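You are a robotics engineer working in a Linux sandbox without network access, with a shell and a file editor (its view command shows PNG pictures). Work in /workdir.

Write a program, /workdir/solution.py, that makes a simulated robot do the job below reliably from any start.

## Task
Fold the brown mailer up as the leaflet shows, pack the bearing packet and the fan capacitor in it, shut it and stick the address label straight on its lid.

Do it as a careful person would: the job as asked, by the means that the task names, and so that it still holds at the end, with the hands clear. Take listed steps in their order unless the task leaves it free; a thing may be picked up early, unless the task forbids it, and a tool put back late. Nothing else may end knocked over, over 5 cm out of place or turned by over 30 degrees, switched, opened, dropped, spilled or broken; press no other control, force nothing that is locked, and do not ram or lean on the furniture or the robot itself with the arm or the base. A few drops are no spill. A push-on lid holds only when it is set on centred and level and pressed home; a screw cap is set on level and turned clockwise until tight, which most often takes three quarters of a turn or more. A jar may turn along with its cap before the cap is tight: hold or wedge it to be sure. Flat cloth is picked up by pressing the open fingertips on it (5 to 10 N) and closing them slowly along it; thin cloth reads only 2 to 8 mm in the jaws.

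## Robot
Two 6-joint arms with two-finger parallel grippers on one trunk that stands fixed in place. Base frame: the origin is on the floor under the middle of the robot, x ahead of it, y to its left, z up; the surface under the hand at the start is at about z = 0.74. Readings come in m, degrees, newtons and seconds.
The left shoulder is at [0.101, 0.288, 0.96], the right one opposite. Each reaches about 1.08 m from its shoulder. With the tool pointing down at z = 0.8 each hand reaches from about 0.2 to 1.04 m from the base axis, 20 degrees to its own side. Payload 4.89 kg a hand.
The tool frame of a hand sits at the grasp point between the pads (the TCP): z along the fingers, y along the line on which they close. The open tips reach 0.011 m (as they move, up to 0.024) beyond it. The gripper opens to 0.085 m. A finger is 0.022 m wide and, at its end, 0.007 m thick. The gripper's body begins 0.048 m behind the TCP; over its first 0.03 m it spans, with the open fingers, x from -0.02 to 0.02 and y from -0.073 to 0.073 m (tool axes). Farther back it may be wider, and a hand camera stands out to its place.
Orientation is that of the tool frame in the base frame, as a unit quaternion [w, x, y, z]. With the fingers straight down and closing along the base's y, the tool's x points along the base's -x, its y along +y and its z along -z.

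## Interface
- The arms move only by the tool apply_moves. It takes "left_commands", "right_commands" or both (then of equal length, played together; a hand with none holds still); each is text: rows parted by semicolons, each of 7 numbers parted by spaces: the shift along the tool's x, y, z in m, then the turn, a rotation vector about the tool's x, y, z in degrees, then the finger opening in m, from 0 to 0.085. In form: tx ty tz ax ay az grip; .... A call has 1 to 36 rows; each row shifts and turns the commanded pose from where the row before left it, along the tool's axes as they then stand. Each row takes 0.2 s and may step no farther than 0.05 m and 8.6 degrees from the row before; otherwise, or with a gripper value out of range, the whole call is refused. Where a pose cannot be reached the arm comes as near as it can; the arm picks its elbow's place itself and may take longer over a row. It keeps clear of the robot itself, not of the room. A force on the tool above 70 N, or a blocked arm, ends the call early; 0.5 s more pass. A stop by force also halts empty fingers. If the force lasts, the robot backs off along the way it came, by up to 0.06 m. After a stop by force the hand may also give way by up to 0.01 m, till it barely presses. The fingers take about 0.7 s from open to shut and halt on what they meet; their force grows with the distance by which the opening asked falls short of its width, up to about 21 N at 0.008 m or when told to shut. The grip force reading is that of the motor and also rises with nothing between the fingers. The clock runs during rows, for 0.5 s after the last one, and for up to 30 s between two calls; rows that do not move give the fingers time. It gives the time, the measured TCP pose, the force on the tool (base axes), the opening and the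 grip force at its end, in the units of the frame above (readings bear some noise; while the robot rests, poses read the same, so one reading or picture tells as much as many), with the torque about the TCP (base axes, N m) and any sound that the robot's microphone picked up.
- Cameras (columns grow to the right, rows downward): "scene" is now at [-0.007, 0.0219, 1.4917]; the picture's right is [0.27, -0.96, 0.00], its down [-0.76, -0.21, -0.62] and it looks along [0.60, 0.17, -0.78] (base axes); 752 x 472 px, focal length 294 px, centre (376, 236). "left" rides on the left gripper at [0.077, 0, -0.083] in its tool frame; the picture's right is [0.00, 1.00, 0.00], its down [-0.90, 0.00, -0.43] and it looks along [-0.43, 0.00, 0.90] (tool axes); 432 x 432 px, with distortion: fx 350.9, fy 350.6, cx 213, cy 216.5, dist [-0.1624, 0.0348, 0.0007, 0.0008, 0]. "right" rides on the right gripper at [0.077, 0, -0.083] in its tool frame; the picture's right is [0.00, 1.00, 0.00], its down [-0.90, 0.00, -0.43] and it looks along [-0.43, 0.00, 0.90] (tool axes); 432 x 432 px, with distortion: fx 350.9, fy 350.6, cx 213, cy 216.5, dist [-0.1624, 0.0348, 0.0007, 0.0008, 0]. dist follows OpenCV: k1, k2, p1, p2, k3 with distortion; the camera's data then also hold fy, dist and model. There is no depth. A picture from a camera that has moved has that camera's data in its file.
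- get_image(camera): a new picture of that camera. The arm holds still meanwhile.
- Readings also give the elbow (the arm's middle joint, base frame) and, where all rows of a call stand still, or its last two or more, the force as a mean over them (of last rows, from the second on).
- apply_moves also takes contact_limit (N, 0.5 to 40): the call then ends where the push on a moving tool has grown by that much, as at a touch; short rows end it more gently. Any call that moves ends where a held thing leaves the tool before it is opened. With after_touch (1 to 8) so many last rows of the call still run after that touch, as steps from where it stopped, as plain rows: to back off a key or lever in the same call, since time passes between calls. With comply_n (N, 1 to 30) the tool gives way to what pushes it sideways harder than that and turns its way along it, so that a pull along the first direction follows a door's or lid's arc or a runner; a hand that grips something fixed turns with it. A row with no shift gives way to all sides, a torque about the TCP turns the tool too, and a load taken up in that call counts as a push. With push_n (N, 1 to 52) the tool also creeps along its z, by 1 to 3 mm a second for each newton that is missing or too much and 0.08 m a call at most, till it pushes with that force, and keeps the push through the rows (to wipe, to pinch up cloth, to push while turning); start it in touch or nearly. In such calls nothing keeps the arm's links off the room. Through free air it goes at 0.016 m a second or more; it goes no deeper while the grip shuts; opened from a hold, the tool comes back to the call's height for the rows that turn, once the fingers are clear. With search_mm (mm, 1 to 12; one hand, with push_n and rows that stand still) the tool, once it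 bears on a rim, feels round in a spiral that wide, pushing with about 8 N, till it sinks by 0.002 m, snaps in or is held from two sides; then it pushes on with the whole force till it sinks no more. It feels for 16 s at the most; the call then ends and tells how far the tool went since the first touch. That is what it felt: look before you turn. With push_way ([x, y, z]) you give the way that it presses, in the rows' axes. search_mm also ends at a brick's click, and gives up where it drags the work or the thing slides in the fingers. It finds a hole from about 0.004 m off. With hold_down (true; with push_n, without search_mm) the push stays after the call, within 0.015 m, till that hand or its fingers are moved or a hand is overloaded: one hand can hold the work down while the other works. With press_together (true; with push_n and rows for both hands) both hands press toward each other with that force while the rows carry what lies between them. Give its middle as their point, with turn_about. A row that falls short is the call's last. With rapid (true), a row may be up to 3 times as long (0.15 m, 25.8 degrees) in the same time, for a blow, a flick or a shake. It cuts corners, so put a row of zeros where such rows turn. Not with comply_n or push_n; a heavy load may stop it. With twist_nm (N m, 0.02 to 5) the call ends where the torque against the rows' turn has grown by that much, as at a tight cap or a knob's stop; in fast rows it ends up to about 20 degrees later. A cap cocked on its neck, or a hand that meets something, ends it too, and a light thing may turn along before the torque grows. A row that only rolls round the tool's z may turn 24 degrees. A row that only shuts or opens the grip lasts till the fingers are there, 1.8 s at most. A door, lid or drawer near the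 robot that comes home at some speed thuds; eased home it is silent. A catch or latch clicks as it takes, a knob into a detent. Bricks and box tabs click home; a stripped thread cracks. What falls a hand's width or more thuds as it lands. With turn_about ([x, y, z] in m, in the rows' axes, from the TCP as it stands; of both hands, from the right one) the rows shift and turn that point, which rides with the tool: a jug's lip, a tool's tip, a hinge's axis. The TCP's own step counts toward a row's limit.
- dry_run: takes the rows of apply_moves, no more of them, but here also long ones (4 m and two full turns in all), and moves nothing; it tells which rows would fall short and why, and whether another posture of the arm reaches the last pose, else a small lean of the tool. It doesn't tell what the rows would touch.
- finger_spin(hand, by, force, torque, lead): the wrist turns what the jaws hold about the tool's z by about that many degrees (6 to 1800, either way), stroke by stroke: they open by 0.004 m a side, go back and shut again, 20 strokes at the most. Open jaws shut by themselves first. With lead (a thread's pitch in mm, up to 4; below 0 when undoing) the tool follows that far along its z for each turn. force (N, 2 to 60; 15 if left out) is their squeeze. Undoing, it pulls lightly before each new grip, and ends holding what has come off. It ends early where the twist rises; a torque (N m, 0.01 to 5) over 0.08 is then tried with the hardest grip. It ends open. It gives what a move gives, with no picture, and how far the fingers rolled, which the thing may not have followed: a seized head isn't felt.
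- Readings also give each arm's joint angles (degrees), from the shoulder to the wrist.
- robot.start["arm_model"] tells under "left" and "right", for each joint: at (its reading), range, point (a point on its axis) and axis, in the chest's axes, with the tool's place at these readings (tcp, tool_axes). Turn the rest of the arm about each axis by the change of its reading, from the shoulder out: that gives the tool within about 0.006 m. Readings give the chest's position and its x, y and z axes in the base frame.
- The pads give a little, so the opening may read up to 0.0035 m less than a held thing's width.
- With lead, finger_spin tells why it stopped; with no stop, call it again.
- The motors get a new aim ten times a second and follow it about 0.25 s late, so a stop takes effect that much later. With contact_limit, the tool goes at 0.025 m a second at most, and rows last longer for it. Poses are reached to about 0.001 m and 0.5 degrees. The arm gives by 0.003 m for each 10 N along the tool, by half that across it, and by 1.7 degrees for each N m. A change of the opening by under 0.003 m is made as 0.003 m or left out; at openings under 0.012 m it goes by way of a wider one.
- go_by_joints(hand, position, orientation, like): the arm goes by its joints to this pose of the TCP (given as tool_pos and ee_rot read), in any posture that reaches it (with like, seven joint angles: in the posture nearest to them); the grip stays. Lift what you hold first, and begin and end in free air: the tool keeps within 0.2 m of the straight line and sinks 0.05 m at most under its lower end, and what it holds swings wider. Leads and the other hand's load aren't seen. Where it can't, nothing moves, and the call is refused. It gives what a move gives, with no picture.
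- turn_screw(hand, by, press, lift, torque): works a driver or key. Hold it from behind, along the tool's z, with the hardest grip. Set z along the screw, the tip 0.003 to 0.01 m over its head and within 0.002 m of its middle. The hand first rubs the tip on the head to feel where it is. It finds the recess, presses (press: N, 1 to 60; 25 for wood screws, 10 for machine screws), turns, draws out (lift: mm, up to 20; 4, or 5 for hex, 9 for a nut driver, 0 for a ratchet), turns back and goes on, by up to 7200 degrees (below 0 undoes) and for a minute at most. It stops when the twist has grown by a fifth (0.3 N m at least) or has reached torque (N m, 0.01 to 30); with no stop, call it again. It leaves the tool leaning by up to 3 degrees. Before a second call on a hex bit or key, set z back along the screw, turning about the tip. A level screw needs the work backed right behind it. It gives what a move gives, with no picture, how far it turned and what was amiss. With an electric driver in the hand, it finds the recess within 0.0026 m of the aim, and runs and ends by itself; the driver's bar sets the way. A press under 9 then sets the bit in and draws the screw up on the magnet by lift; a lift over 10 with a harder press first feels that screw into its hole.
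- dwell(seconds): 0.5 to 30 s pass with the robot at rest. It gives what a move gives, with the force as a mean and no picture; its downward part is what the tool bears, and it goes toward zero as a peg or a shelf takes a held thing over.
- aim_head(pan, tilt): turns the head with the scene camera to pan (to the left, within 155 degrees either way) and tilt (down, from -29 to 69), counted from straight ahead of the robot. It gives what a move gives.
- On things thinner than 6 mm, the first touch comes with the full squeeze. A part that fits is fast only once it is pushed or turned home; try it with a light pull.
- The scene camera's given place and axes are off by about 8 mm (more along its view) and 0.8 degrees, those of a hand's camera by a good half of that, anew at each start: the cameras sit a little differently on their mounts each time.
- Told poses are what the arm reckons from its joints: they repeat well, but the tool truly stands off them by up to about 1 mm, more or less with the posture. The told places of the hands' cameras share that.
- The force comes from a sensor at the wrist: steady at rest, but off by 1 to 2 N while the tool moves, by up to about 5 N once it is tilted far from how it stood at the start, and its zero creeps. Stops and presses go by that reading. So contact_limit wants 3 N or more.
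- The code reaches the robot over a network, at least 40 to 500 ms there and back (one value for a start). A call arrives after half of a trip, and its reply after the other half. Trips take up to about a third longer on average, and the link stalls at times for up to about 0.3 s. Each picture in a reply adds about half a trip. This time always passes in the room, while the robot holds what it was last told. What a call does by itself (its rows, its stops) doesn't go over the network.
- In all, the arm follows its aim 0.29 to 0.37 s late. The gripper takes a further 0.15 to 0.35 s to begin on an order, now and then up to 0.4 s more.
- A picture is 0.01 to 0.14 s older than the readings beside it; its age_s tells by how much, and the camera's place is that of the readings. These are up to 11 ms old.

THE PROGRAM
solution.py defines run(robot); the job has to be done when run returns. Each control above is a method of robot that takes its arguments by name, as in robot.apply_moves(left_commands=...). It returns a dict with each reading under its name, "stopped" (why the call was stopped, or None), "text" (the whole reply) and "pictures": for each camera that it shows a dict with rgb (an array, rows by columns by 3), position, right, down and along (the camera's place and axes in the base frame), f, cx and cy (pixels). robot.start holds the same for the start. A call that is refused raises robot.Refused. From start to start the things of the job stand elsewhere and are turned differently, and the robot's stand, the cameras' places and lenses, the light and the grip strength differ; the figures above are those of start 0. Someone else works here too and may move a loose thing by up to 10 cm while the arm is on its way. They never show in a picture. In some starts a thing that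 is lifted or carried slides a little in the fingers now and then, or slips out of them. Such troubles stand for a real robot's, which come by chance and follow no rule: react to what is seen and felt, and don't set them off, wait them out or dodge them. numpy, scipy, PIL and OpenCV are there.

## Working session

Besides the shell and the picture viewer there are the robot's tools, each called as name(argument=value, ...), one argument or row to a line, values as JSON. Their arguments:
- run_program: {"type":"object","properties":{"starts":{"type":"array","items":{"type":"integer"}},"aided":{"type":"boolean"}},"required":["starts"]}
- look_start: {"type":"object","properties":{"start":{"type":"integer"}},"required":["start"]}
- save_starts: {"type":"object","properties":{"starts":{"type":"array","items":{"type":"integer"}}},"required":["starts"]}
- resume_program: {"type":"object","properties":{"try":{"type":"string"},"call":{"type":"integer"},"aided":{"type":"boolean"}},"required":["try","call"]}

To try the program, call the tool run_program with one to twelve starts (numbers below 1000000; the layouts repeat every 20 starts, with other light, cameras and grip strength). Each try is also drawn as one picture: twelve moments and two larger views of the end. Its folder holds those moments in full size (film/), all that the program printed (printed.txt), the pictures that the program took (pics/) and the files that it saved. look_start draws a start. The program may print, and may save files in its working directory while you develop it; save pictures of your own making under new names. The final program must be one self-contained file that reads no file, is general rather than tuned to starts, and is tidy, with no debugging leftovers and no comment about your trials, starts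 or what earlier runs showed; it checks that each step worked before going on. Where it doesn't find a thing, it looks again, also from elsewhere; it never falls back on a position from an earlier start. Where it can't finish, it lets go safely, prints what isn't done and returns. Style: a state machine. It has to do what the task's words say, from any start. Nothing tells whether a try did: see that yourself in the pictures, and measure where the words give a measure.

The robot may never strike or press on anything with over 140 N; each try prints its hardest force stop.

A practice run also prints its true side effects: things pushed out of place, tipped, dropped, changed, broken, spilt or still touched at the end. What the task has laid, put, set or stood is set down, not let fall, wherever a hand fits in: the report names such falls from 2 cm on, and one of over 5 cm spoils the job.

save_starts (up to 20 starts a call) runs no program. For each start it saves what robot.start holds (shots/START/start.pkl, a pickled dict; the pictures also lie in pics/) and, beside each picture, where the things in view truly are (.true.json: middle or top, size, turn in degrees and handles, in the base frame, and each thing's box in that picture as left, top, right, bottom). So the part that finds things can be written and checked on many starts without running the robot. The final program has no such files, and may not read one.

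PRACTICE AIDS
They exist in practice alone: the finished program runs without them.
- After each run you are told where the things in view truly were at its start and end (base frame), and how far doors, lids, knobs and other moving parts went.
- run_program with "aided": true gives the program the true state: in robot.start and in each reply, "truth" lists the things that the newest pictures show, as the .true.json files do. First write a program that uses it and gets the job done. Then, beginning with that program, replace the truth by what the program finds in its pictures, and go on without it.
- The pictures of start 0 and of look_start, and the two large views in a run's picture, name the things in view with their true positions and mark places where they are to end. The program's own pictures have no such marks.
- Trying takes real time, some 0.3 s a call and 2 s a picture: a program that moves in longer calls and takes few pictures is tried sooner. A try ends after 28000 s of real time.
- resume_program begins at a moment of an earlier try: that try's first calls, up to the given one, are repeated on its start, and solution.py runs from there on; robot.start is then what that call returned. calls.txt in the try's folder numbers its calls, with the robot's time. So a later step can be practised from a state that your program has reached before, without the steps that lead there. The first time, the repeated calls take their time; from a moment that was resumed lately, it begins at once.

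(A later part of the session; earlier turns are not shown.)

```bash
cd /workdir; ls; cat dev/lib.py; cat dev/lib2.py
```

```text
dev
pics
runs
shots
solution.py
start0
import numpy as np, cv2, time
from scipy.spatial.transform import Rotation as Rot, Slerp
np.set_printoptions(precision=4, suppress=True, linewidth=160)
def q2R(q): return Rot.from_quat([q[1],q[2],q[3],q[0]]).as_matrix()
def R2q(R):
    x,y,z,w=Rot.from_matrix(R).as_quat(); return [w,x,y,z]
def unit(v):
    v=np.asarray(v,float); return v/np.linalg.norm(v)
def rot(axis,deg): return Rot.from_rotvec(unit(axis)*np.radians(deg)).as_matrix()
def Rz(d): return rot([0,0,1],d)
def Ry(d): return rot([0,1,0],d)
def Rx(d): return rot([1,0,0],d)
DOWN=np.diag([-1.,1,-1])
def frame(z,y):
    z=unit(z); y=np.asarray(y,float); y=unit(y-z*(y@z)); return np.column_stack([np.cross(y,z),y,z])
class Bot:
    def __init__(s,robot):
        s.r=robot; s.last=robot.start
        s.p={};s.R={};s.g={}
        for h in('left','right'):
            s.sync(h); s.g[h]=min(0.085,s.last[h+'_grip_width'])
    def sync(s,h):
        s.p[h]=np.array(s.last[h+'_tool_pos']); s.R[h]=q2R(s.last[h+'_ee_rot'])
    def pos(s,h): return np.array(s.last[h+'_tool_pos'])
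    def force(s,h): return np.array(s.last[h+'_contact_force'])
    def path(s,h,way,step=0.045,turn=8.0):
        """way: list of (p,R,g[,n]) -> list of poses"""
        out=[];p,R,g=s.p[h],s.R[h],s.g[h]
        for w in way:
            p1=p if w[0] is None else np.asarray(w[0],float); R1=R if len(w)<2 or w[1] is None else w[1]; g1=g if len(w)<3 or w[2] is None else w[2]
            rv=Rot.from_matrix(R.T@R1).as_rotvec()
            n=max(1,int(np.ceil(np.linalg.norm(p1-p)/step)),int(np.ceil(np.degrees(np.linalg.norm(rv))/turn)),w[3] if len(w)>3 else 1)
            for i in range(1,n+1):
                out.append((p+(p1-p)*i/n,R@Rot.from_rotvec(rv*i/n).as_matrix(),g1))
            p,R,g=p1,R1,g1
        return out
    def rows(s,h,poses):
        p,R=s.p[h],s.R[h];rows=[]
        for p1,R1,g in poses:
            t=R.T@(p1-p); a=np.degrees(Rot.from_matrix(R.T@R1).as_rotvec())
            rows.append(' '.join(f'{v:.5f}' for v in (*t,*a,g))); p,R=p1,R1
        return ';'.join(rows)
    def play(s,P,tag='',**kw):
        n=max(len(v) for v in P.values())
        P={h:v+[v[-1]]*(n-len(v)) for h,v in P.items()}
        for i in range(0,n,36):
            a={h+'_commands':s.rows(h,v[i:i+36]) for h,v in P.items()}
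            s.last=s.r.apply_moves(**a,**kw)
            for h,v in P.items(): s.p[h],s.R[h],s.g[h]=v[min(i+35,n-1)]
            s.report(tag,P)
            if s.last['stopped'] or kw:
                for h in P: s.sync(h)
            if s.last['stopped']: break
        return s.last
    def report(s,tag,hs):
        L=s.last
        for h in hs:
            e=s.pos(h)-s.p[h]; a=np.degrees(np.linalg.norm(Rot.from_matrix(s.R[h].T@q2R(L[h+'_ee_rot'])).as_rotvec()))
            print(f"[{L['clock']:.1f}] {tag} {h[0]} p={s.pos(h)} err={np.round(e*1000,1)} {a:.1f}deg F={np.round(s.force(h),1)} w={L[h+'_grip_width']} gf={L[h+'_gripper_force']}", ('STOP '+str(L['stopped'])) if L['stopped'] else '', L.get('sound') or '')
    def go(s,h,*way,tag='',step=0.045,turn=8.0,**kw):
        return s.play({h:s.path(h,way,step,turn)},tag,**kw)
    def go2(s,lw,rw,tag='',step=0.045,turn=8.0,**kw):
        return s.play({'left':s.path('left',lw,step,turn),'right':s.path('right',rw,step,turn)},tag,**kw)
    def pic(s,c,name=None):
        r=s.r.get_image(camera=c); p=r['pictures'][c]
        s.picreply=r
        if name:
            import pickle
            cv2.imwrite(name+'.png',p['rgb'][:,:,::-1]); pickle.dump((p,r.get('truth')),open(name+'.pkl','wb'))
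        return p
def project(pic,P):
    d=np.asarray(P,float)-pic['position']
    z=d@pic['along']; x=d@pic['right']/z; y=d@pic['down']/z
    if 'dist' in pic:
        k1,k2,p1,p2,k3=pic['dist']; r2=np.minimum(x*x+y*y,1.6); f=1+r2*(k1+r2*(k2+r2*k3))
        x,y=x*f+2*p1*x*y+p2*(r2+2*x*x),y*f+p1*(r2+2*y*y)+2*p2*x*y
    return np.stack([pic['cx']+pic['f']*x,pic['cy']+pic.get('fy',pic['f'])*y],-1)
def ortho(pic,c,yaw,ur,vr,z,res):
    u=np.arange(ur[1],ur[0],-res);v=np.arange(vr[1],vr[0],-res)
    U,V=np.meshgrid(u,v,indexing='ij');R=Rz(yaw)
    P=np.stack([U,V,0*U],-1)@R.T+[c[0],c[1],z]
    m=project(pic,P).astype(np.float32)
    return cv2.remap(pic['rgb'],m[...,0],m[...,1],cv2.INTER_CUBIC)
SHORT={'front wall':'F','back wall':'B','lid':'lid','tuck flap':'tuck','left outer wall':'Lo','left wall top':'Lt','left inner wall':'Li','right outer wall':'Ro','right wall top':'Rt','right inner wall':'Ri','left front ear':'eLF','right front ear':'eRF','left back ear':'eLB','right back ear':'eRB','left lid wing':'wL','right lid wing':'wR'}
def angles(L):
    t=L.get('truth') or []
    A={SHORT[x['name'][13:]]:x['now'] for x in t if 'now' in x and x['name'][13:] in SHORT}
    m=[x for x in t if x['name']=='brown mailer']
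    return ' '.join(f'{k}={A[k]:.0f}' for k in SHORT.values() if k in A and abs(A[k])>0.5)+(f" @{m[0]['centre']} {m[0]['yaw']} t{m[0]['tilt']}" if m else '')
def log(*a):
    with open('log.txt','a') as f: print(*a,file=f)
def _report(s,tag,hs):
    L=s.last
    if not tag and not L['stopped']: return
    o=f"[{L['clock']:.0f}] {tag}"
    for h in('left','right'):
        if h not in hs:
            if np.linalg.norm(s.force(h))>3: o+=f" ({h[0]}F={','.join(f'{x:.0f}' for x in s.force(h))})"
            continue
        e=s.pos(h)-s.p[h]; p=s.pos(h); F=s.force(h)
        if hasattr(s,'RM'): p=s.RM.T@(p-s.C); e=s.RM.T@e; F=s.RM.T@F
        f=lambda v,n=1:','.join(f'{x:.{n}f}' for x in v)
        o+=f" {h[0]}:{f(p*1000)} e={f(e*1000)} F={f(F)}"+(f" w={L[h+'_grip_width']*1000:.1f}" if L[h+'_grip_width']>0 else '')
    if L['stopped']: o+=' STOP'+('' if 'as much as was asked' in L['stopped'] else ' left' if 'held thing left' in L['stopped'] else ' '+L['stopped'][:90])
    for k in L:
        if 'sound' in k or 'hear' in k: o+=f' {k}={L[k]}'
    if L.get('truth'):
        a=angles(L)
        if a!=getattr(s,'_a',None): o+=' | '+a
        s._a=a
    log(o)
Bot.report=_report
def _M(s,u,v,z): return s.C+s.RM@np.array([u,v,z])/1000
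def _loc(s,p): return s.RM.T@(p-s.C)*1000
def _dw(s,t,tag='dw',hs=('left','right')):
    s.last=s.r.dwell(seconds=t); s.report(tag,hs)
Bot.M=_M;Bot.loc=_loc;Bot.dw=_dw
def cs(a): return np.cos(np.radians(a))
def sn(a): return np.sin(np.radians(a))
def _truthpose(s):
    m=[x for x in s.last['truth'] if x['name']=='brown mailer'][0]
    T={x['name'][13:]:x for x in s.last['truth']}
    s.C=np.array([m['centre'][0],m['centre'][1],0.74]); yaw=m['yaw']+90
    s.RM=Rz(yaw)
Bot.tp=_truthpose
_r0=Bot.report
def _rep2(s,tag,hs):
    with open('texts.txt','a') as f: print('#',tag,'\n',s.last['text'],file=f)
    _r0(s,tag,hs)
Bot.report=_rep2
from lib import *
LEFT,RIGHT=1,-1
NAME={1:'left',-1:'right'}
def reach(g):
    c=(0.037-(0.085-g)/2)/0.0575
    return 1000*(0.011+0.0575*np.sqrt(1-c*c)-0.044)
def lean(du=0,dv=0,yaw=0):
    """wrist displaced toward +u by du degrees and toward +v by dv degrees"""
    a=np.hypot(du,dv)
    L=np.eye(3) if a<1e-9 else rot([-dv,du,0],a)
    return L@Rz(yaw)@DOWN
class B2(Bot):
    def T(s,u,v,z,R,g=0,off=(0,0,0),n=1):
        """tool point (tip middle + off, tool axes mm) at u,v,z"""
        p=np.array([u,v,z],float)-R@(np.array([0,0,reach(g)])+off)
        return (s.M(*p),s.RM@R,g,n)
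    def mv(s,side,*way,keep=False,**kw):
        h=NAME[side]
        if not keep: s.sync(h)
        return s.go(h,*way,**kw)
    def mv2(s,ways,keep=False,**kw):
        if not keep: s.sync('left');s.sync('right')
        return s.go2(ways[1],ways[-1],**kw)
    def hold(s,side,u,v,R,force=30,up=120):
        low=11*abs(R[2,0])+6.5*abs(R[2,1])
        s.mv(side,s.T(u,v,up,R),s.T(u,v,12+low,R))
        s.mv(side,s.T(u,v,2+low,R,n=3))
        s.mv(side,s.T(u,v,2+low,R,n=5),push_n=force,hold_down=True,tag='hold')
    def up(s,side,dz=0.12,g=None):
        h=NAME[side]; s.sync(h); s.go(h,(s.p[h]+[0,0,0.02],None,g,2),(s.p[h]+[0,0,dz],))
def chain(*segs):
    """end point of hinged panels (length, angle) from a hinge: returns (outward, up, total angle)"""
    x=z=a=0
    for l,d in segs:
        a+=d; x+=l*cs(a); z+=l*sn(a)
    return x,z,a
def _dry(s,side,*way):
    h=NAME[side]; s.sync(h)
    P=s.path(h,way,0.1,20)[:36]
    r=s.r.dry_run(**{h+'_commands':s.rows(h,P)})
    return r['text']
B2.dry=_dry
```

```bash
cd /workdir; cat dev/geo.py; cat dev/steps.py
```

```text
"""offline geometry: blank model, gripper point cloud, clearance, arm IK"""
from lib2 import *
import pickle
def mirror(P): return [(u,-v) for u,v in P]
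def sym(P): return list(P)+mirror(P)[::-1]
def panels():
    D={'base':(None,None,None,sym([(-61.6,98.2),(61.6,98.2)]))}
    D['F']=('base',(-61.6,0),(0,1),sym([(-122,96),(-61.6,96)]))
    D['B']=('base',(61.6,0),(0,-1),sym([(61.6,96),(124.6,96)]))
    D['lid']=('B',(124.6,0),(0,-1),sym([(124.6,87),(244.3,87)]))
    D['tuck']=('lid',(244.3,0),(0,-1),sym([(244.3,81),(282,81),(295,76),(300,63)]))
    for s,n in((1,'L'),(-1,'R')):
        m=lambda P:[(u,s*v) for u,v in P]
        D['e'+n+'F']=('F',(0,s*95),(s,0),m([(-63,95),(-63,151),(-105,151),(-118,127),(-120,95)]))
        D['e'+n+'B']=('B',(0,s*95),(s,0),m([(63,95),(63,151),(105,151),(118,127),(120,95)]))
        D['w'+n]=('lid',(0,s*87),(s,0),m([(128,87),(131,97),(140,110),(179,138),(219,138),(237,100),(237,87)]))
        D[n+'o']=('base',(0,s*98.2),(s,0),m([(-61.6,98.2),(-61.6,161.3),(61.6,161.3),(61.6,98.2)]))
        D[n+'t']=(n+'o',(0,s*161.3),(s,0),m([(-58,161.3),(-58,168),(58,168),(58,161.3)]))
        D[n+'i']=(n+'t',(0,s*168),(s,0),m([(-57.5,168),(-54,227.5),(54,227.5),(57.5,168)]))
    return D
PAN=panels()
def poses(A,base=None):
    T={'base':base if base is not None else (np.eye(3),np.array([0,0,1.5]))}
    for n,(p,pt,ax,_) in PAN.items():
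        if p is None: continue
        R,t=T[p]; r=rot([*ax,0],A.get(n,0)); o=np.array([*pt,0.])
        T[n]=(R@r,t+R@(o-r@o))
    return T
def gripper(g=0):
    """points in tool axes (mm, from the TCP)"""
    P=[];tip=reach(g);w=g*500
    def box(x,y0,y1,h0,h1,st=3.):
        X,Y,H=np.meshgrid(np.linspace(-x,x,int(2*x/st)+2),np.linspace(y0,y1,int(abs(y1-y0)/st)+2),np.linspace(h0,h1,int(abs(h1-h0)/st)+2))
        P.append(np.stack([X.ravel(),Y.ravel(),-H.ravel()],1))
    for s in(1,-1):
        box(11,s*w,s*(w+6.5),-tip,-tip+37)
        box(11,s*(w+6.5),s*(w+13),-tip+7,-tip+40)
        f=g/0.085
        a=np.array([30+44*f,20+15*f]);b=np.array([62+12*f,64+20*f]);c=np.array([w+13,-tip+37])
        for p,q,x in((c,a,11),(a,b,14),(b,np.array([40,100]),19)):
            for t in np.linspace(0,1,14):
                y,h=p+(q-p)*t; P.append(np.array([[xx,s*y,-h] for xx in(-x,0,x)]))
    box(19,-20,20,48,100,6)
    for h in np.arange(100,245,8):
        a=np.linspace(0,2*np.pi,24,endpoint=False);r=37.5 if h<150 else 45
        P.append(np.stack([r*np.cos(a),r*np.sin(a),-h+0*a],1))
    X,Y,H=np.meshgrid(np.linspace(38,97,10),np.linspace(-21,21,6),np.linspace(81,115,6));P.append(np.stack([X.ravel(),Y.ravel(),-H.ravel()],1))
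    X,Y,H=np.meshgrid(np.linspace(-54,-30,5),np.linspace(-12,12,4),np.linspace(82,122,6));P.append(np.stack([X.ravel(),Y.ravel(),-H.ravel()],1))
    return np.vstack(P)
_G={}
def pdist(Q,poly):
    poly=np.array(poly,float);a=poly;b=np.roll(poly,-1,0);d=b-a
    r=Q[:,None,:2]-a;t=np.clip((r*d).sum(-1)/(d*d).sum(-1),0,1)
    e=np.linalg.norm(r-t[...,None]*d,axis=-1).min(1)
    cr=((a[:,1]>Q[:,None,1])!=(b[:,1]>Q[:,None,1]))&(Q[:,None,0]<a[:,0]+(Q[:,None,1]-a[:,1])*d[:,0]/np.where(d[:,1]==0,1e-9,d[:,1]))
    e=np.where(cr.sum(1)%2==1,0,e)
    return np.hypot(e,Q[:,2])-1.5
def cloud(tip,R,g=0,off=(0,0,0)):
    if g not in _G:_G[g]=gripper(g)
    p=np.array(tip,float)-R@(np.array([0,0,reach(g)])+off)
    return _G[g]@R.T+p,_G[g]
def clear(tip,R,A,g=0,off=(0,0,0),base=None,edge=-25,show=12):
    W,G=cloud(tip,R,g,off);out=[]
    for n,(Rp,t) in poses(A,base).items():
        d=pdist((W-t)@Rp,PAN[n][3]);i=d.argmin()
        if d[i]<show: out.append(f'{n}:{d[i]:.0f}(h{-G[i,2]:.0f})')
    d=np.hypot(np.maximum(W[:,2],0),np.maximum(edge-W[:,0],0));i=d.argmin()
    if d[i]<show: out.append(f'table:{d[i]:.0f}(h{-G[i,2]:.0f})')
    return ' '.join(out)
class Arm:
    def __init__(s,start,h):
        m=start['arm_model'][h];s.m=m;s.k=[0,1,3,4,5,6]
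        s.at=np.array(m['at'])[s.k];s.pt=np.array(m['point'])[s.k];s.ax=np.array(m['axis'])[s.k];s.rg=np.array(m['range'])[s.k]
        s.Rc=np.array(start['chest axes']).T;s.pc=np.array(start['chest position'])
    def fk(s,q):
        R=np.eye(3);t=np.zeros(3);pts=[];axs=[]
        for i in range(6):
            pts.append(R@s.pt[i]+t);axs.append(R@s.ax[i])
            r=rot(s.ax[i],q[i]-s.at[i]);t=t+R@(s.pt[i]-r@s.pt[i]);R=R@r
        p=R@np.array(s.m['tcp'])+t
        return s.Rc@p+s.pc,s.Rc@R@np.array(s.m['tool_axes']).T,np.array(pts)@s.Rc.T+s.pc,np.array(axs)@s.Rc.T
    def ik(s,p,R,q=None):
        q=s.at.copy() if q is None else np.array(q,float)
        for _ in range(200):
            p0,R0,pts,axs=s.fk(q)
            e=np.r_[p-p0,0.3*Rot.from_matrix(R@R0.T).as_rotvec()]
            if np.linalg.norm(e)<1e-4: break
            J=np.vstack([np.cross(axs,p0-pts).T,0.3*axs.T])
            d=np.degrees(np.linalg.solve(J.T@J+1e-4*np.eye(6),J.T@e));q=q+d*min(1,10/np.abs(d).max())
        return q,np.linalg.norm(e),min((q-s.rg[:,0]).min(),(s.rg[:,1]-q).min())
def margin(tip,R,A,g=0,off=(0,0,0),skip=(),hmin=-5,edge=-25,cap=40):
    W,G=cloud(tip,R,g,off);m=-G[:,2]>hmin;W=W[m];G=G[m];best=(cap,'')
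    for n,(Rp,t) in poses(A).items():
        if n in skip: continue
        Q=(W-t)@Rp;k=np.abs(Q[:,2])<best[0]+2
        if not k.any(): continue
        d=pdist(Q[k],PAN[n][3]);i=d.argmin()
        if d[i]<best[0]: best=(d[i],f'{n}(h{-G[k][i,2]:.0f})')
    d=np.hypot(np.maximum(W[:,2],0),np.maximum(edge-W[:,0],0));i=d.argmin()
    if d[i]<best[0]: best=(d[i],f'table(h{-G[i,2]:.0f})')
    return best
def search(f,dus,dvs,yaws,top=6):
    out=[]
    for du in dus:
        for dv in dvs:
            for y in yaws:
                m=min(f(lean(du,dv,y)));out.append((round(m[0],1),du,dv,y,m[1]))
    out.sort(reverse=True);print(*out[:top],sep='\n')
from scipy.spatial import cKDTree
def hh(a,b):
    """a,b: (tip,R,g,off)"""
    A,GA=cloud(*a);B,GB=cloud(*b);d,j=cKDTree(B).query(A);i=d.argmin()
    return round(d[i],1),f'hand(h{-GA[i,2]:.0f}/h{-GB[j[i],2]:.0f})'
from lib2 import *
E=-25
def sup(R,n): return 11*abs(np.dot(n,R[:,0]))+6.5*abs(np.dot(n,R[:,1]))
UP=np.array([0,0,1.])
def hold(b,side,u,v,R,force=30,up=110):
    low=sup(R,UP)
    b.mv(side,b.T(u,v,up,R),b.T(u,v,14+low,R))
    b.mv(side,b.T(u,v,2+low,R,n=4))
    way=[float(x) for x in R.T@-UP]
    b.mv(side,b.T(u,v,2+low,R,n=5),push_n=force,push_way=way,hold_down=True,tag='hold')
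def cage(b,C1,yaw1):
    T=b.T;R=lean()
    spots={LEFT:(-61.6-12.5,151+8),RIGHT:(61.6+12.5,-151-8)}
    b.mv2({s:[T(*p,150,R),T(*p,10,R)] for s,p in spots.items()})
    b.mv2({s:[T(*p,0.3,R,n=5)] for s,p in spots.items()},keep=True,tag='down')
    C0=b.C.copy();y0=np.degrees(np.arctan2(b.RM[1,0],b.RM[0,0]))
    W={LEFT:[],RIGHT:[]}
    for t in np.linspace(0,1,15)[1:]:
        b.C=C0+(np.array(C1)-C0)*t;b.RM=Rz(y0+(yaw1-y0)*t)
        for s,p in spots.items(): W[s].append(T(*p,0.3,R))
    b.mv2(W,keep=True,tag='moved')
    b.mv2({s:[T(*p,120,R)] for s,p in spots.items()},keep=True,tag='up')
def back_wall(b,top=160,dwell=8):
    T=b.T
    RS=lean(-20,0,90)
    def saw(t,r=80):
        n=np.array([-sn(t),0,cs(t)]);return T(*(np.array([E-r*cs(t),-40,-r*sn(t)])+n*(3+sup(RS,n))),RS)
    RW=lambda a:lean(0,65,90-a)
    b.mv2({RIGHT:[T(E-80,-40,120,RS),saw(-8)],LEFT:[T(185,190,150,RW(20)),T(185,180,30,RW(20))]})
    b.mv(RIGHT,*[saw(t) for t in range(-6,21,2)],tag='seesaw')
    b.mv(LEFT,T(185,108,30,RW(20)),step=0.02,tag='under')
    b.pic('scene','s0')
    b.mv(RIGHT,*[saw(t) for t in range(18,-9,-2)],T(E-80,-40,100,RS),tag='release')
    hold(b,RIGHT,10,-60,lean(-20,-20,30))
    def on(a,flex=6):
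        x,z,t=chain((63,a),(72,flex));n=np.array([sn(t),0,-cs(t)])
        return T(*(np.array([61.6+x,108,1.5+z])+n*np.interp(a,[20,40,60,80],[22,18,14,11])),RW(a))
    b.mv(LEFT,*[on(a) for a in range(20,91,5)],tag='up90')
    b.mv(LEFT,*[on(a) for a in range(85,34,-5)],tag='back')
    b.up(RIGHT,0.09)
    hold(b,RIGHT,-5,-150,lean(0,-30,90))
    def at(a,s,v,R):
        x,z,t=chain((min(s,63),a),(max(s-63,0),6*max(s-63,0)/72));n=np.array([sn(t),0,-cs(t)])
        return T(*(np.array([61.6+x,v,1.5+z])+n*(1.5+sup(R,n))),R)
    RP=lean(10,10,-110)
    way=[on(a) for a in range(40,126,5)]+[at(125,125,70,lean(5,48,-65)),at(125,100,35,lean(10,25,-100)),at(125,70,10,RP),at(125,48,0,RP)]
    b.mv(LEFT,*way[:-4],tag='up125')
    for w in way[-4:]: b.mv(LEFT,w,step=0.015,keep=True,tag='slide')
    press=[at(a,48,0,RP) for a in range(130,top+1,5)]
    for w in press[-4:]: b.mv(LEFT,w,step=0.003,keep=True,tag='press')
    b.pic('scene','s1')
    b.dw(dwell,hs=['left'])
    b.mv(LEFT,*(way[5:]+press)[::-1],step=0.015,keep=True,tag='back')
    b.mv(LEFT,(b.pos('left')+b.RM@[0,0.1,0.05],),tag='out')
    b.up(RIGHT,0.15)
def front_wall(b,top=155,dwell=8):
    T=b.T
    RF=lean(-15,0,0);RH=lean(-10,25,0);v=-40
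    def on(a,gap=0):
        if a<=105: rad,d=60.4,np.interp(a,[0,30,90],[28,24,13.4])
        else: rad,d=47,0
        return T(-61.6-rad*cs(a)-1.5*sn(a)-gap,v,1.5+rad*sn(a)-1.5*cs(a),RF,off=(-11,0,-d))
    b.mv2({LEFT:[T(0,200,200,RH),T(10,60,150,RH)],RIGHT:[T(-146,v,120,RF),T(-146,v,-28,RF)]},tag='in')
    hold(b,LEFT,15,60,RH,35)
    b.mv(RIGHT,on(0,2),on(0,-0.5),step=0.004,tag='f0')
    for a in(5,10,20,40): b.mv(RIGHT,on(a),step=0.004,keep=True,tag=f'f{a}')
    b.mv(RIGHT,*[on(a) for a in range(45,136,5)],step=0.008,keep=True,tag='f135')
    b.mv(RIGHT,on(top),step=0.002,keep=True,tag=f'press')
    b.dw(dwell,hs=['right'])
    b.mv(RIGHT,*[on(a) for a in range(top,69,-5)],T(-100,v,100,RF),keep=True,tag='rel')
def ml(side,du,dv,yaw=0): return lean(du,side*dv,side*yaw)
def ear(b,side,end,wall,top=145,dwell=4):
    """end: +1 back, -1 front; wall: its angle"""
    T=b.T
    def R(a):
        if end<0: return ml(side,0,20)
        return ml(side,*[np.interp(a,[0,90,160],k) for k in([10,-12,-20],[45,45,30],[30,0,-30])])
    upw=np.array([end*cs(wall),0,sn(wall)]);inw=np.array([-end*sn(wall),0,cs(wall)]);out=np.array([0,side,0.])
    def on(a,rad=40,gap=0,h=None):
        h=h or np.interp(a,[0,90,145],[22,28,13])
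        n=-inw*cs(a)+out*sn(a)
        p=np.array([end*61.6,side*95,1.5])+upw*h+rad*(out*cs(a)+inw*sn(a))+n*(1.5+gap+sup(R(a),n))
        return T(*p,R(a))
    s=on(-22,gap=9)
    if end>0: b.mv(side,T(115,side*215,110,R(0)),T(112,side*190,25,R(0)),s,tag='in')
    else: b.mv(side,T(-105,side*130,110,R(0)),s,tag='in')
    b.mv(side,*[on(a) for a in range(-20,91,10)])
    b.mv(side,*[on(a) for a in range(100,141,10)],keep=True)
    b.mv(side,*[on(a) for a in range(145,top+1,5)],keep=True,tag='etop')
    b.dw(dwell,tag='')
    b.mv(side,*[on(a,h=13) for a in range(top,79,-10)],on(70,gap=5,h=13),keep=True,tag='rel')
    b.mv(side,(b.pos(NAME[side])+b.RM@[0,side*0.07,0.10],))
def ears(b,side,F,B):
    b.mv(side,b.T(-20,side*200,160,ml(side,0,20)))
    hold(b,-side,8,-side*15,ml(-side,-12,12),30,up=130)
    ear(b,side,-1,F)
    ear(b,side,1,B)
    b.up(-side,0.13)
def side_wall(b,side,first):
    T=b.T;h=NAME[side]
    b.mv2({side:[T(-52,side*250,140,ml(side,0,35))],-side:[T(0,-side*120,160,ml(-side,-8,12,-40))]})
    if first: hold(b,-side,2,-side*30,ml(-side,-10,12,-40),30,up=130)
    else: hold(b,-side,6,-side*40,ml(-side,-8,12,-90),30,up=130)
    R=ml(side,0,35)
    def lift(a,u=-52):
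        n=np.array([0,side*sn(a),-cs(a)])
        if a<=55: 
            d=np.interp(a,[0,55],[26,22])
            return T(u,side*(98.2+130*cs(a)+1.5*sn(a)),1.5+130*sn(a)-1.5*cs(a),R,off=(0,-side*13,-d))
        return T(*(np.array([u,side*(98.2+110*cs(a)),1.5+110*sn(a)])+n*(1.5+np.interp(a,[55,90],[13,7]))),R)
    b.mv(side,T(-52,side*252,-20,R),lift(0),step=0.02,tag='under')
    b.mv(side,*[lift(a) for a in range(5,46,5)],keep=True,tag='l45')
    b.mv(side,*[lift(a) for a in range(50,86,5)],lift(85,0),step=0.02,keep=True,tag='l85')
    def over(f,g=0.06,r=45):
        R=ml(side,0,np.interp(f,[90,180,220],[35,15,0]))
        k=np.clip((f-90)/2,0,90) ; n=np.array([0,side*sn(f),-cs(f)])
        p=np.array([0,side*(98.2-6.7*sn(k)+r*cs(f)),64.6+6.7*cs(k)+r*sn(f)])
        return T(*(p+n*(1.5+3.25*abs(n@R[:,1]))),R,g,off=(0,-side*(g*500+3.25),0))
    b.mv(side,*[over(80,g) for g in(0.012,0.024,0.036,0.048,0.06,0.06,0.06)],keep=True,tag='open')
    b.mv(side,*[over(f) for f in range(85,136,5)],keep=True,tag='o135')
    b.mv(side,*[over(f) for f in range(140,181,5)],keep=True,tag='o180')
    def back(g,z,tilt=0,n=1,v=100.5,cmd=None):
        R=ml(side,0,tilt)
        w=T(0,side*v,z,R,g,off=(0,side*g*500,0),n=n)
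        return (w[0],w[1],g if cmd is None else cmd,n)
    b.mv(side,back(0.06,50,14,2),back(0.055,48,12,4),keep=True,tag='b55')
    F0=b.force(h)
    for g,z,t in((0.05,43,8),(0.044,38,4),(0.036,33,0),(0.028,30,0),(0.024,29,0),(0.024,22,0),(0.027,16,0)):
        r=b.mv(side,back(g,z,t,4),keep=True,tag=f'g{g} z{z}')
        if abs(r[h+'_contact_force'][2])>25: b.pic('scene','jam');b.pic(h,'jamh');b.dw(0.5);raise SystemExit
    out=b.RM@[0,side,0];p=b.p[h].copy();v=87.
    for k in range(10):
        F=(b.force(h)-F0)@out
        dv=np.clip((F+8)*0.25,-1,2.5);dv=min(dv,98-v);v+=dv
        p=p+out*dv/1000+[0,0,0.001*(k<4)]
        r=b.mv(side,(p,None,0,2),(p,None,0,2),keep=True,tag='pinch');p=b.p[h].copy()
        if r[h+'_grip_width']<0.011: break
    for k in range(9):
        F=(b.force(h)-F0)@out
        p=p+out*np.clip(F*0.1,-1,1)/1000-[0,0,0.003]
        r=b.mv(side,(p,None,0,3),keep=True,tag='down')
        if b.pos(h)[2]<0.74+0.033 or r[h+'_contact_force'][2]>40: break
    b.mv(side,(b.pos(h)-[0,0,0.001],None,0,3),keep=True,tag='ease')
    if first:
        b.mv(side,(None,None,0.03,4),(b.pos(h)+[0,0,0.12],),keep=True)
    b.up(-side,0.13)
HU,HZ=63.,64.6
def lidpt(phi,a,v,d):
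    return np.array([HU+a*cs(phi)-d*sn(phi),v,HZ+a*sn(phi)+d*cs(phi)])
def wingpose(b,side,phi,al,g,a=80,r=30,cmd=None,n=1):
    R=rot([0,1,0],-(phi-90))@Rz(side*(al-90))@DOWN
    w=b.T(*lidpt(phi,a,side*(87+r*cs(al)),r*sn(al)),R,g)
    return (w[0],w[1],g if cmd is None else cmd,n)
LL,LT=119.7,55.7
def tucktip(th,be):
    return np.array([HU-LL*cs(th)-LT*cs(th-be),0,HZ+LL*sn(th)+LT*sn(th-be)])
def hold_at(b,side,p,R,force=30,up=50):
    p=np.array(p,float)
    b.mv(side,b.T(*(p+[0,0,up]),R),b.T(*(p+[0,0,8]),R))
    b.mv(side,b.T(*(p+[0,0,-1]),R,n=4),keep=True)
    b.mv(side,(None,None,None,5),push_n=force,push_way=[float(x) for x in R.T@-UP],hold_down=True,keep=True,tag='hold')
```

```bash
cd /workdir; cat runs/029_start0/solution.py; echo ------; cat dev/tuck032.py; echo -----; cat dev/shut033.py; echo -----; cat dev/label035.py; echo -----; cat dev/label036.py; cat dev/l; cat dev/m.py
```

```text
import sys,re; sys.path.insert(0,'/workdir/dev')
from steps import *
def run(robot):
    b=B2(robot)
    b.tp();b.g={'left':0,'right':0}
    S=(1,-1);W=wingpose
    b.mv2({s:[W(b,s,89,3,0.03,a=190),W(b,s,89,3,0.03)] for s in S},tag='in')
    b.mv2({s:[W(b,s,89,3,0.003,cmd=0,n=6)] for s in S},tag='shut',keep=True)
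    for a0,a1 in((5,45),(50,95)): b.mv2({s:[W(b,s,89,al,0.003,cmd=0) for al in range(a0,a1+1,5)] for s in S},tag='fold',keep=True)
    b.pic('scene','s0')
    for p0,p1 in((90,110),(115,125),(130,135),(140,145)): b.mv2({s:[W(b,s,p,95 if p<135 else 91,0.003,cmd=0) for p in range(p0,p1+1,5)] for s in S},tag='lid',keep=True)
    b.pic('scene','s1');b.dw(5)
    b.mv2({s:[W(b,s,145,91,0.014,n=4),W(b,s,145,91,0.014,a=135,n=5)] for s in S},tag='off',keep=True)
    b.dw(3);b.pic('scene','s2');b.dw(3)
------
import sys,re; sys.path.insert(0,'/workdir/dev')
from steps import *
def run(robot):
    b=B2(robot);T=b.T
    b.tp();b.g={'left':0.014,'right':0.014}
    S=(1,-1);W=wingpose;G=0.04
    b.mv2({s:[W(b,s,145,91,0.014,a=160),T(-80,s*170,200,ml(s,-25,15))] for s in S})
    RH=lean(25,45,0);k=63.1+sup(RH,[1,0,0])
    def on(th,be,du,d=16,gap=0):
        return T(*tucktip(th,be),lean(du,0),G,off=(-11-gap,0,-d))
    b.mv2({1:[T(20,190,200,lean(10,30)),T(110,100,130,RH),T(k+15,0,54,RH),T(k,0,54,RH,n=4)],-1:[T(-110,-60,260,lean(10,0),G),on(54,0,62,gap=40),on(54,0,62,gap=12)]},tag='in')
    F0=b.force('right');c=b.RM@[-cs(54),0,sn(54)]
    for gap in np.arange(9,-10,-1.5):
        b.mv(RIGHT,on(54,0,62,gap=gap),keep=True,tag=f'gap{gap}')
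        if (b.force('right')-F0)@c>5: break
    for th,be,du in((48,3,56),(42,4,50),(37,6,44),(39,22,38),(41,35,32),(42,48,26),(42,60,20),(42,75,12),(41,90,4),(40,100,0),(39,108,-3)):
        b.mv(RIGHT,on(th,be,du,gap=gap*max(0,1-be/90)-0.5),step=0.005,keep=True,tag=f'{th},{be}')
        if be==6: b.pic('scene','s0')
    b.pic('scene','s1');b.dw(3)
-----
import sys,re; sys.path.insert(0,'/workdir/dev')
from steps import *
def run(robot):
    b=B2(robot);T=b.T
    b.tp();b.g={'left':0,'right':0.04}
    S=(1,-1);G=0.04
    R=lean(-10,0)
    b.mv(RIGHT,T(-55,0,70,R,G,off=(-11,0,0),n=4),T(-55,0,64,R,G,off=(-11,0,0),n=4),tag='rim')
    b.mv(RIGHT,(None,None,None,5),push_n=15,push_way=[float(x) for x in R.T@-UP],hold_down=True,keep=True,tag='hold')
    RL=lean(25,15,-90)
    def top(th,gap=0,a=80):
        n=np.array([sn(th),0,cs(th)])
        return T(*(np.array([HU-a*cs(th),40,HZ+a*sn(th)])+n*(1.5+gap+sup(RL,n))),RL)
    b.mv(LEFT,T(110,40,130,lean(25,35,-20)),top(50,25),top(45),tag='over')
    for th in(35,28,22,16,12): b.mv(LEFT,top(th),step=0.005,keep=True,tag=f'th{th}')
    b.pic('scene','s0')
    b.mv(RIGHT,T(-68,0,72,R,G,off=(-11,0,0),n=4),T(-100,-40,140,R,G),tag='away')
    for th in(8,4,1,-1,-3): b.mv(LEFT,top(th),step=0.003,keep=True,tag=f'th{th}')
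    b.dw(5)
    for th in(0,3,8,15,30): b.mv(LEFT,top(th),step=0.005,keep=True,tag=f'th{th}')
    b.mv2({s:[b.T(0,s*220,220,lean())] for s in(1,-1)})
    b.pic('scene','s1');b.dw(20)
-----
import sys,re; sys.path.insert(0,'/workdir/dev')
from steps import *
def lab(b):
    log('   ',[(t['centre'],t['size'],t['yaw'],t['tilt'],t.get('foot_top_z')) for t in b.last['truth'] if 'address' in t['name']])
def run(robot):
    b=B2(robot);T=b.T
    b.g={'left':0,'right':0}
    b.C=np.array([0.745,-0.123,0.74]);b.RM=Rz(-27)
    R=lean(-60,0,90)
    b.mv2({-1:[T(-90,0,220,lean(-20,0,45),0.034),T(-90,0,130,R,0.034)],1:[(np.array([0.70,0.10,0.93]),lean(0,35,-60),0.085)]},tag='pre')
    log(b.dry(RIGHT,T(-60,0,70,R,0.034),T(-29,0,70,R,0.034))[:300])
    b.mv(RIGHT,T(-62,0,70,R,0.034),T(-29,0,70,R,0.034,n=8),tag='in')
    b.pic('right','h0');b.pic('left','l0');lab(b)
    b.mv(RIGHT,*[T(-29,0,70,R,g,n=2) for g in(0.028,0.022,0.016,0.01,0,0,0)],keep=True,tag='shut')
    b.pic('right','h1');lab(b)
    b.mv(RIGHT,T(-29,0,80,R,n=5),keep=True,tag='lift');b.pic('right','h2');lab(b)
    b.mv(RIGHT,T(-35,0,110,R,n=10),keep=True,tag='lift');b.pic('right','h3');lab(b)
    b.mv(RIGHT,T(-60,0,160,R,n=10),keep=True,tag='lift');b.pic('right','h4');b.pic('left','l1');lab(b)
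-----
import sys,re; sys.path.insert(0,'/workdir/dev')
from steps import *
def lab(b):
    log('   ',[(np.round(b.loc(np.array(t['centre']))),t['yaw'],t['tilt'],t.get('foot_top_z')) for t in b.last['truth'] if 'address' in t['name']])
def run(robot):
    b=B2(robot);T=b.T
    b.g={'left':0,'right':0}
    b.C=np.array([0.540,0.0515,0.74]);b.RM=Rz(-6)
    R=lean(-60,0,90);V=-21
    RL=lean(15,15,-90)
    b.mv2({-1:[T(0,-100,170,R),T(-10,V,130,R)],1:[T(80,150,190,lean(10,45,-90))]},tag='pre')
    b.pic('scene','s0');b.pic('left','l0');lab(b)
    def at(z,g=0,du=0,n=3): return T(45-np.sqrt(70**2-(z-66)**2)+du,V,z,R,g,n=n)
    for z in(110,100,90,80,75):
        b.mv(RIGHT,at(z),keep=True,tag=f'z{z}');b.pic('right',f'h{z}');lab(b)
    b.mv(LEFT,T(40,V+20,110,RL),T(25,V,75,RL),T(25,V,67,RL,n=5),tag='press');lab(b)
    b.pic('scene','s1')
    b.mv(RIGHT,at(78,0.008,n=4),keep=True,tag='open');b.pic('right','k0');lab(b)
    b.mv(RIGHT,at(78,0.008,-12,n=4),keep=True,tag='back');b.pic('right','k1');lab(b)
    b.mv(RIGHT,at(78,0.008,-30,n=6),keep=True,tag='back');b.pic('right','k2');lab(b)
    b.mv(RIGHT,at(100,0.008,-70,n=6),keep=True,tag='back');b.pic('right','k3');lab(b)
    b.pic('scene','s2')
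#!/bin/bash
# last log; optional grep pattern; angles only shown when changed
cat $(ls -d /workdir/runs/* | tail -1)/log.txt | grep -E "${1:-.}" | python3 -c "
import sys,re
last={}
for l in sys.stdin:
    l=l.rstrip()
    l=re.sub(r' \([lr]F=[^)]*\)','',l)
    if ' | ' in l:
        a,t=l.split(' | ',1);ang,_,pos=t.partition('@')
        d=dict(x.split('=') for x in ang.split())
        ch=[f'{k}={v}' for k,v in d.items() if abs(int(v)-last.get(k,0))>1]
        for k,v in d.items():
            if abs(int(v)-last.get(k,0))>1: last[k]=int(v)
        if pos!=last.get('@'): ch.append('@'+pos.replace(' ',''));last['@']=pos
        l=a+(' | '+' '.join(ch) if ch else '')
    print(re.sub(r' e=(-?[01]\.\d,){2}-?[01]\.\d','',l))
"
import sys,cv2,numpy as np,glob
# montage: m.py run scale cols names...
run=sorted(glob.glob(f'/workdir/runs/{sys.argv[1]}_*'))[0] if sys.argv[1]!='last' else sorted(glob.glob('/workdir/runs/*'))[-1]
sc=float(sys.argv[2]);cols=int(sys.argv[3]);ims=[]
for n in sys.argv[4:]:
    flip=not n.endswith('!'); n=n.rstrip('!')
    for f in sorted(glob.glob(f'{run}/{n}.png')):
        im=cv2.imread(f)
        if im.shape[1]==432 and flip: im=im[::-1,::-1]
        im=cv2.resize(im,None,fx=sc,fy=sc,interpolation=cv2.INTER_CUBIC if sc>1 else cv2.INTER_AREA)
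        cv2.putText(im,f.split('/')[-1][:-4],(4,16),0,0.55,(0,255,255),1); ims.append(im)
H=max(i.shape[0] for i in ims);W=max(i.shape[1] for i in ims)
rows=(len(ims)+cols-1)//cols;out=np.zeros((rows*H,cols*W,3),np.uint8)
for k,i in enumerate(ims): out[k//cols*H:k//cols*H+i.shape[0],k%cols*W:k%cols*W+i.shape[1]]=i
cv2.imwrite('/workdir/dev/v.png',out)
```

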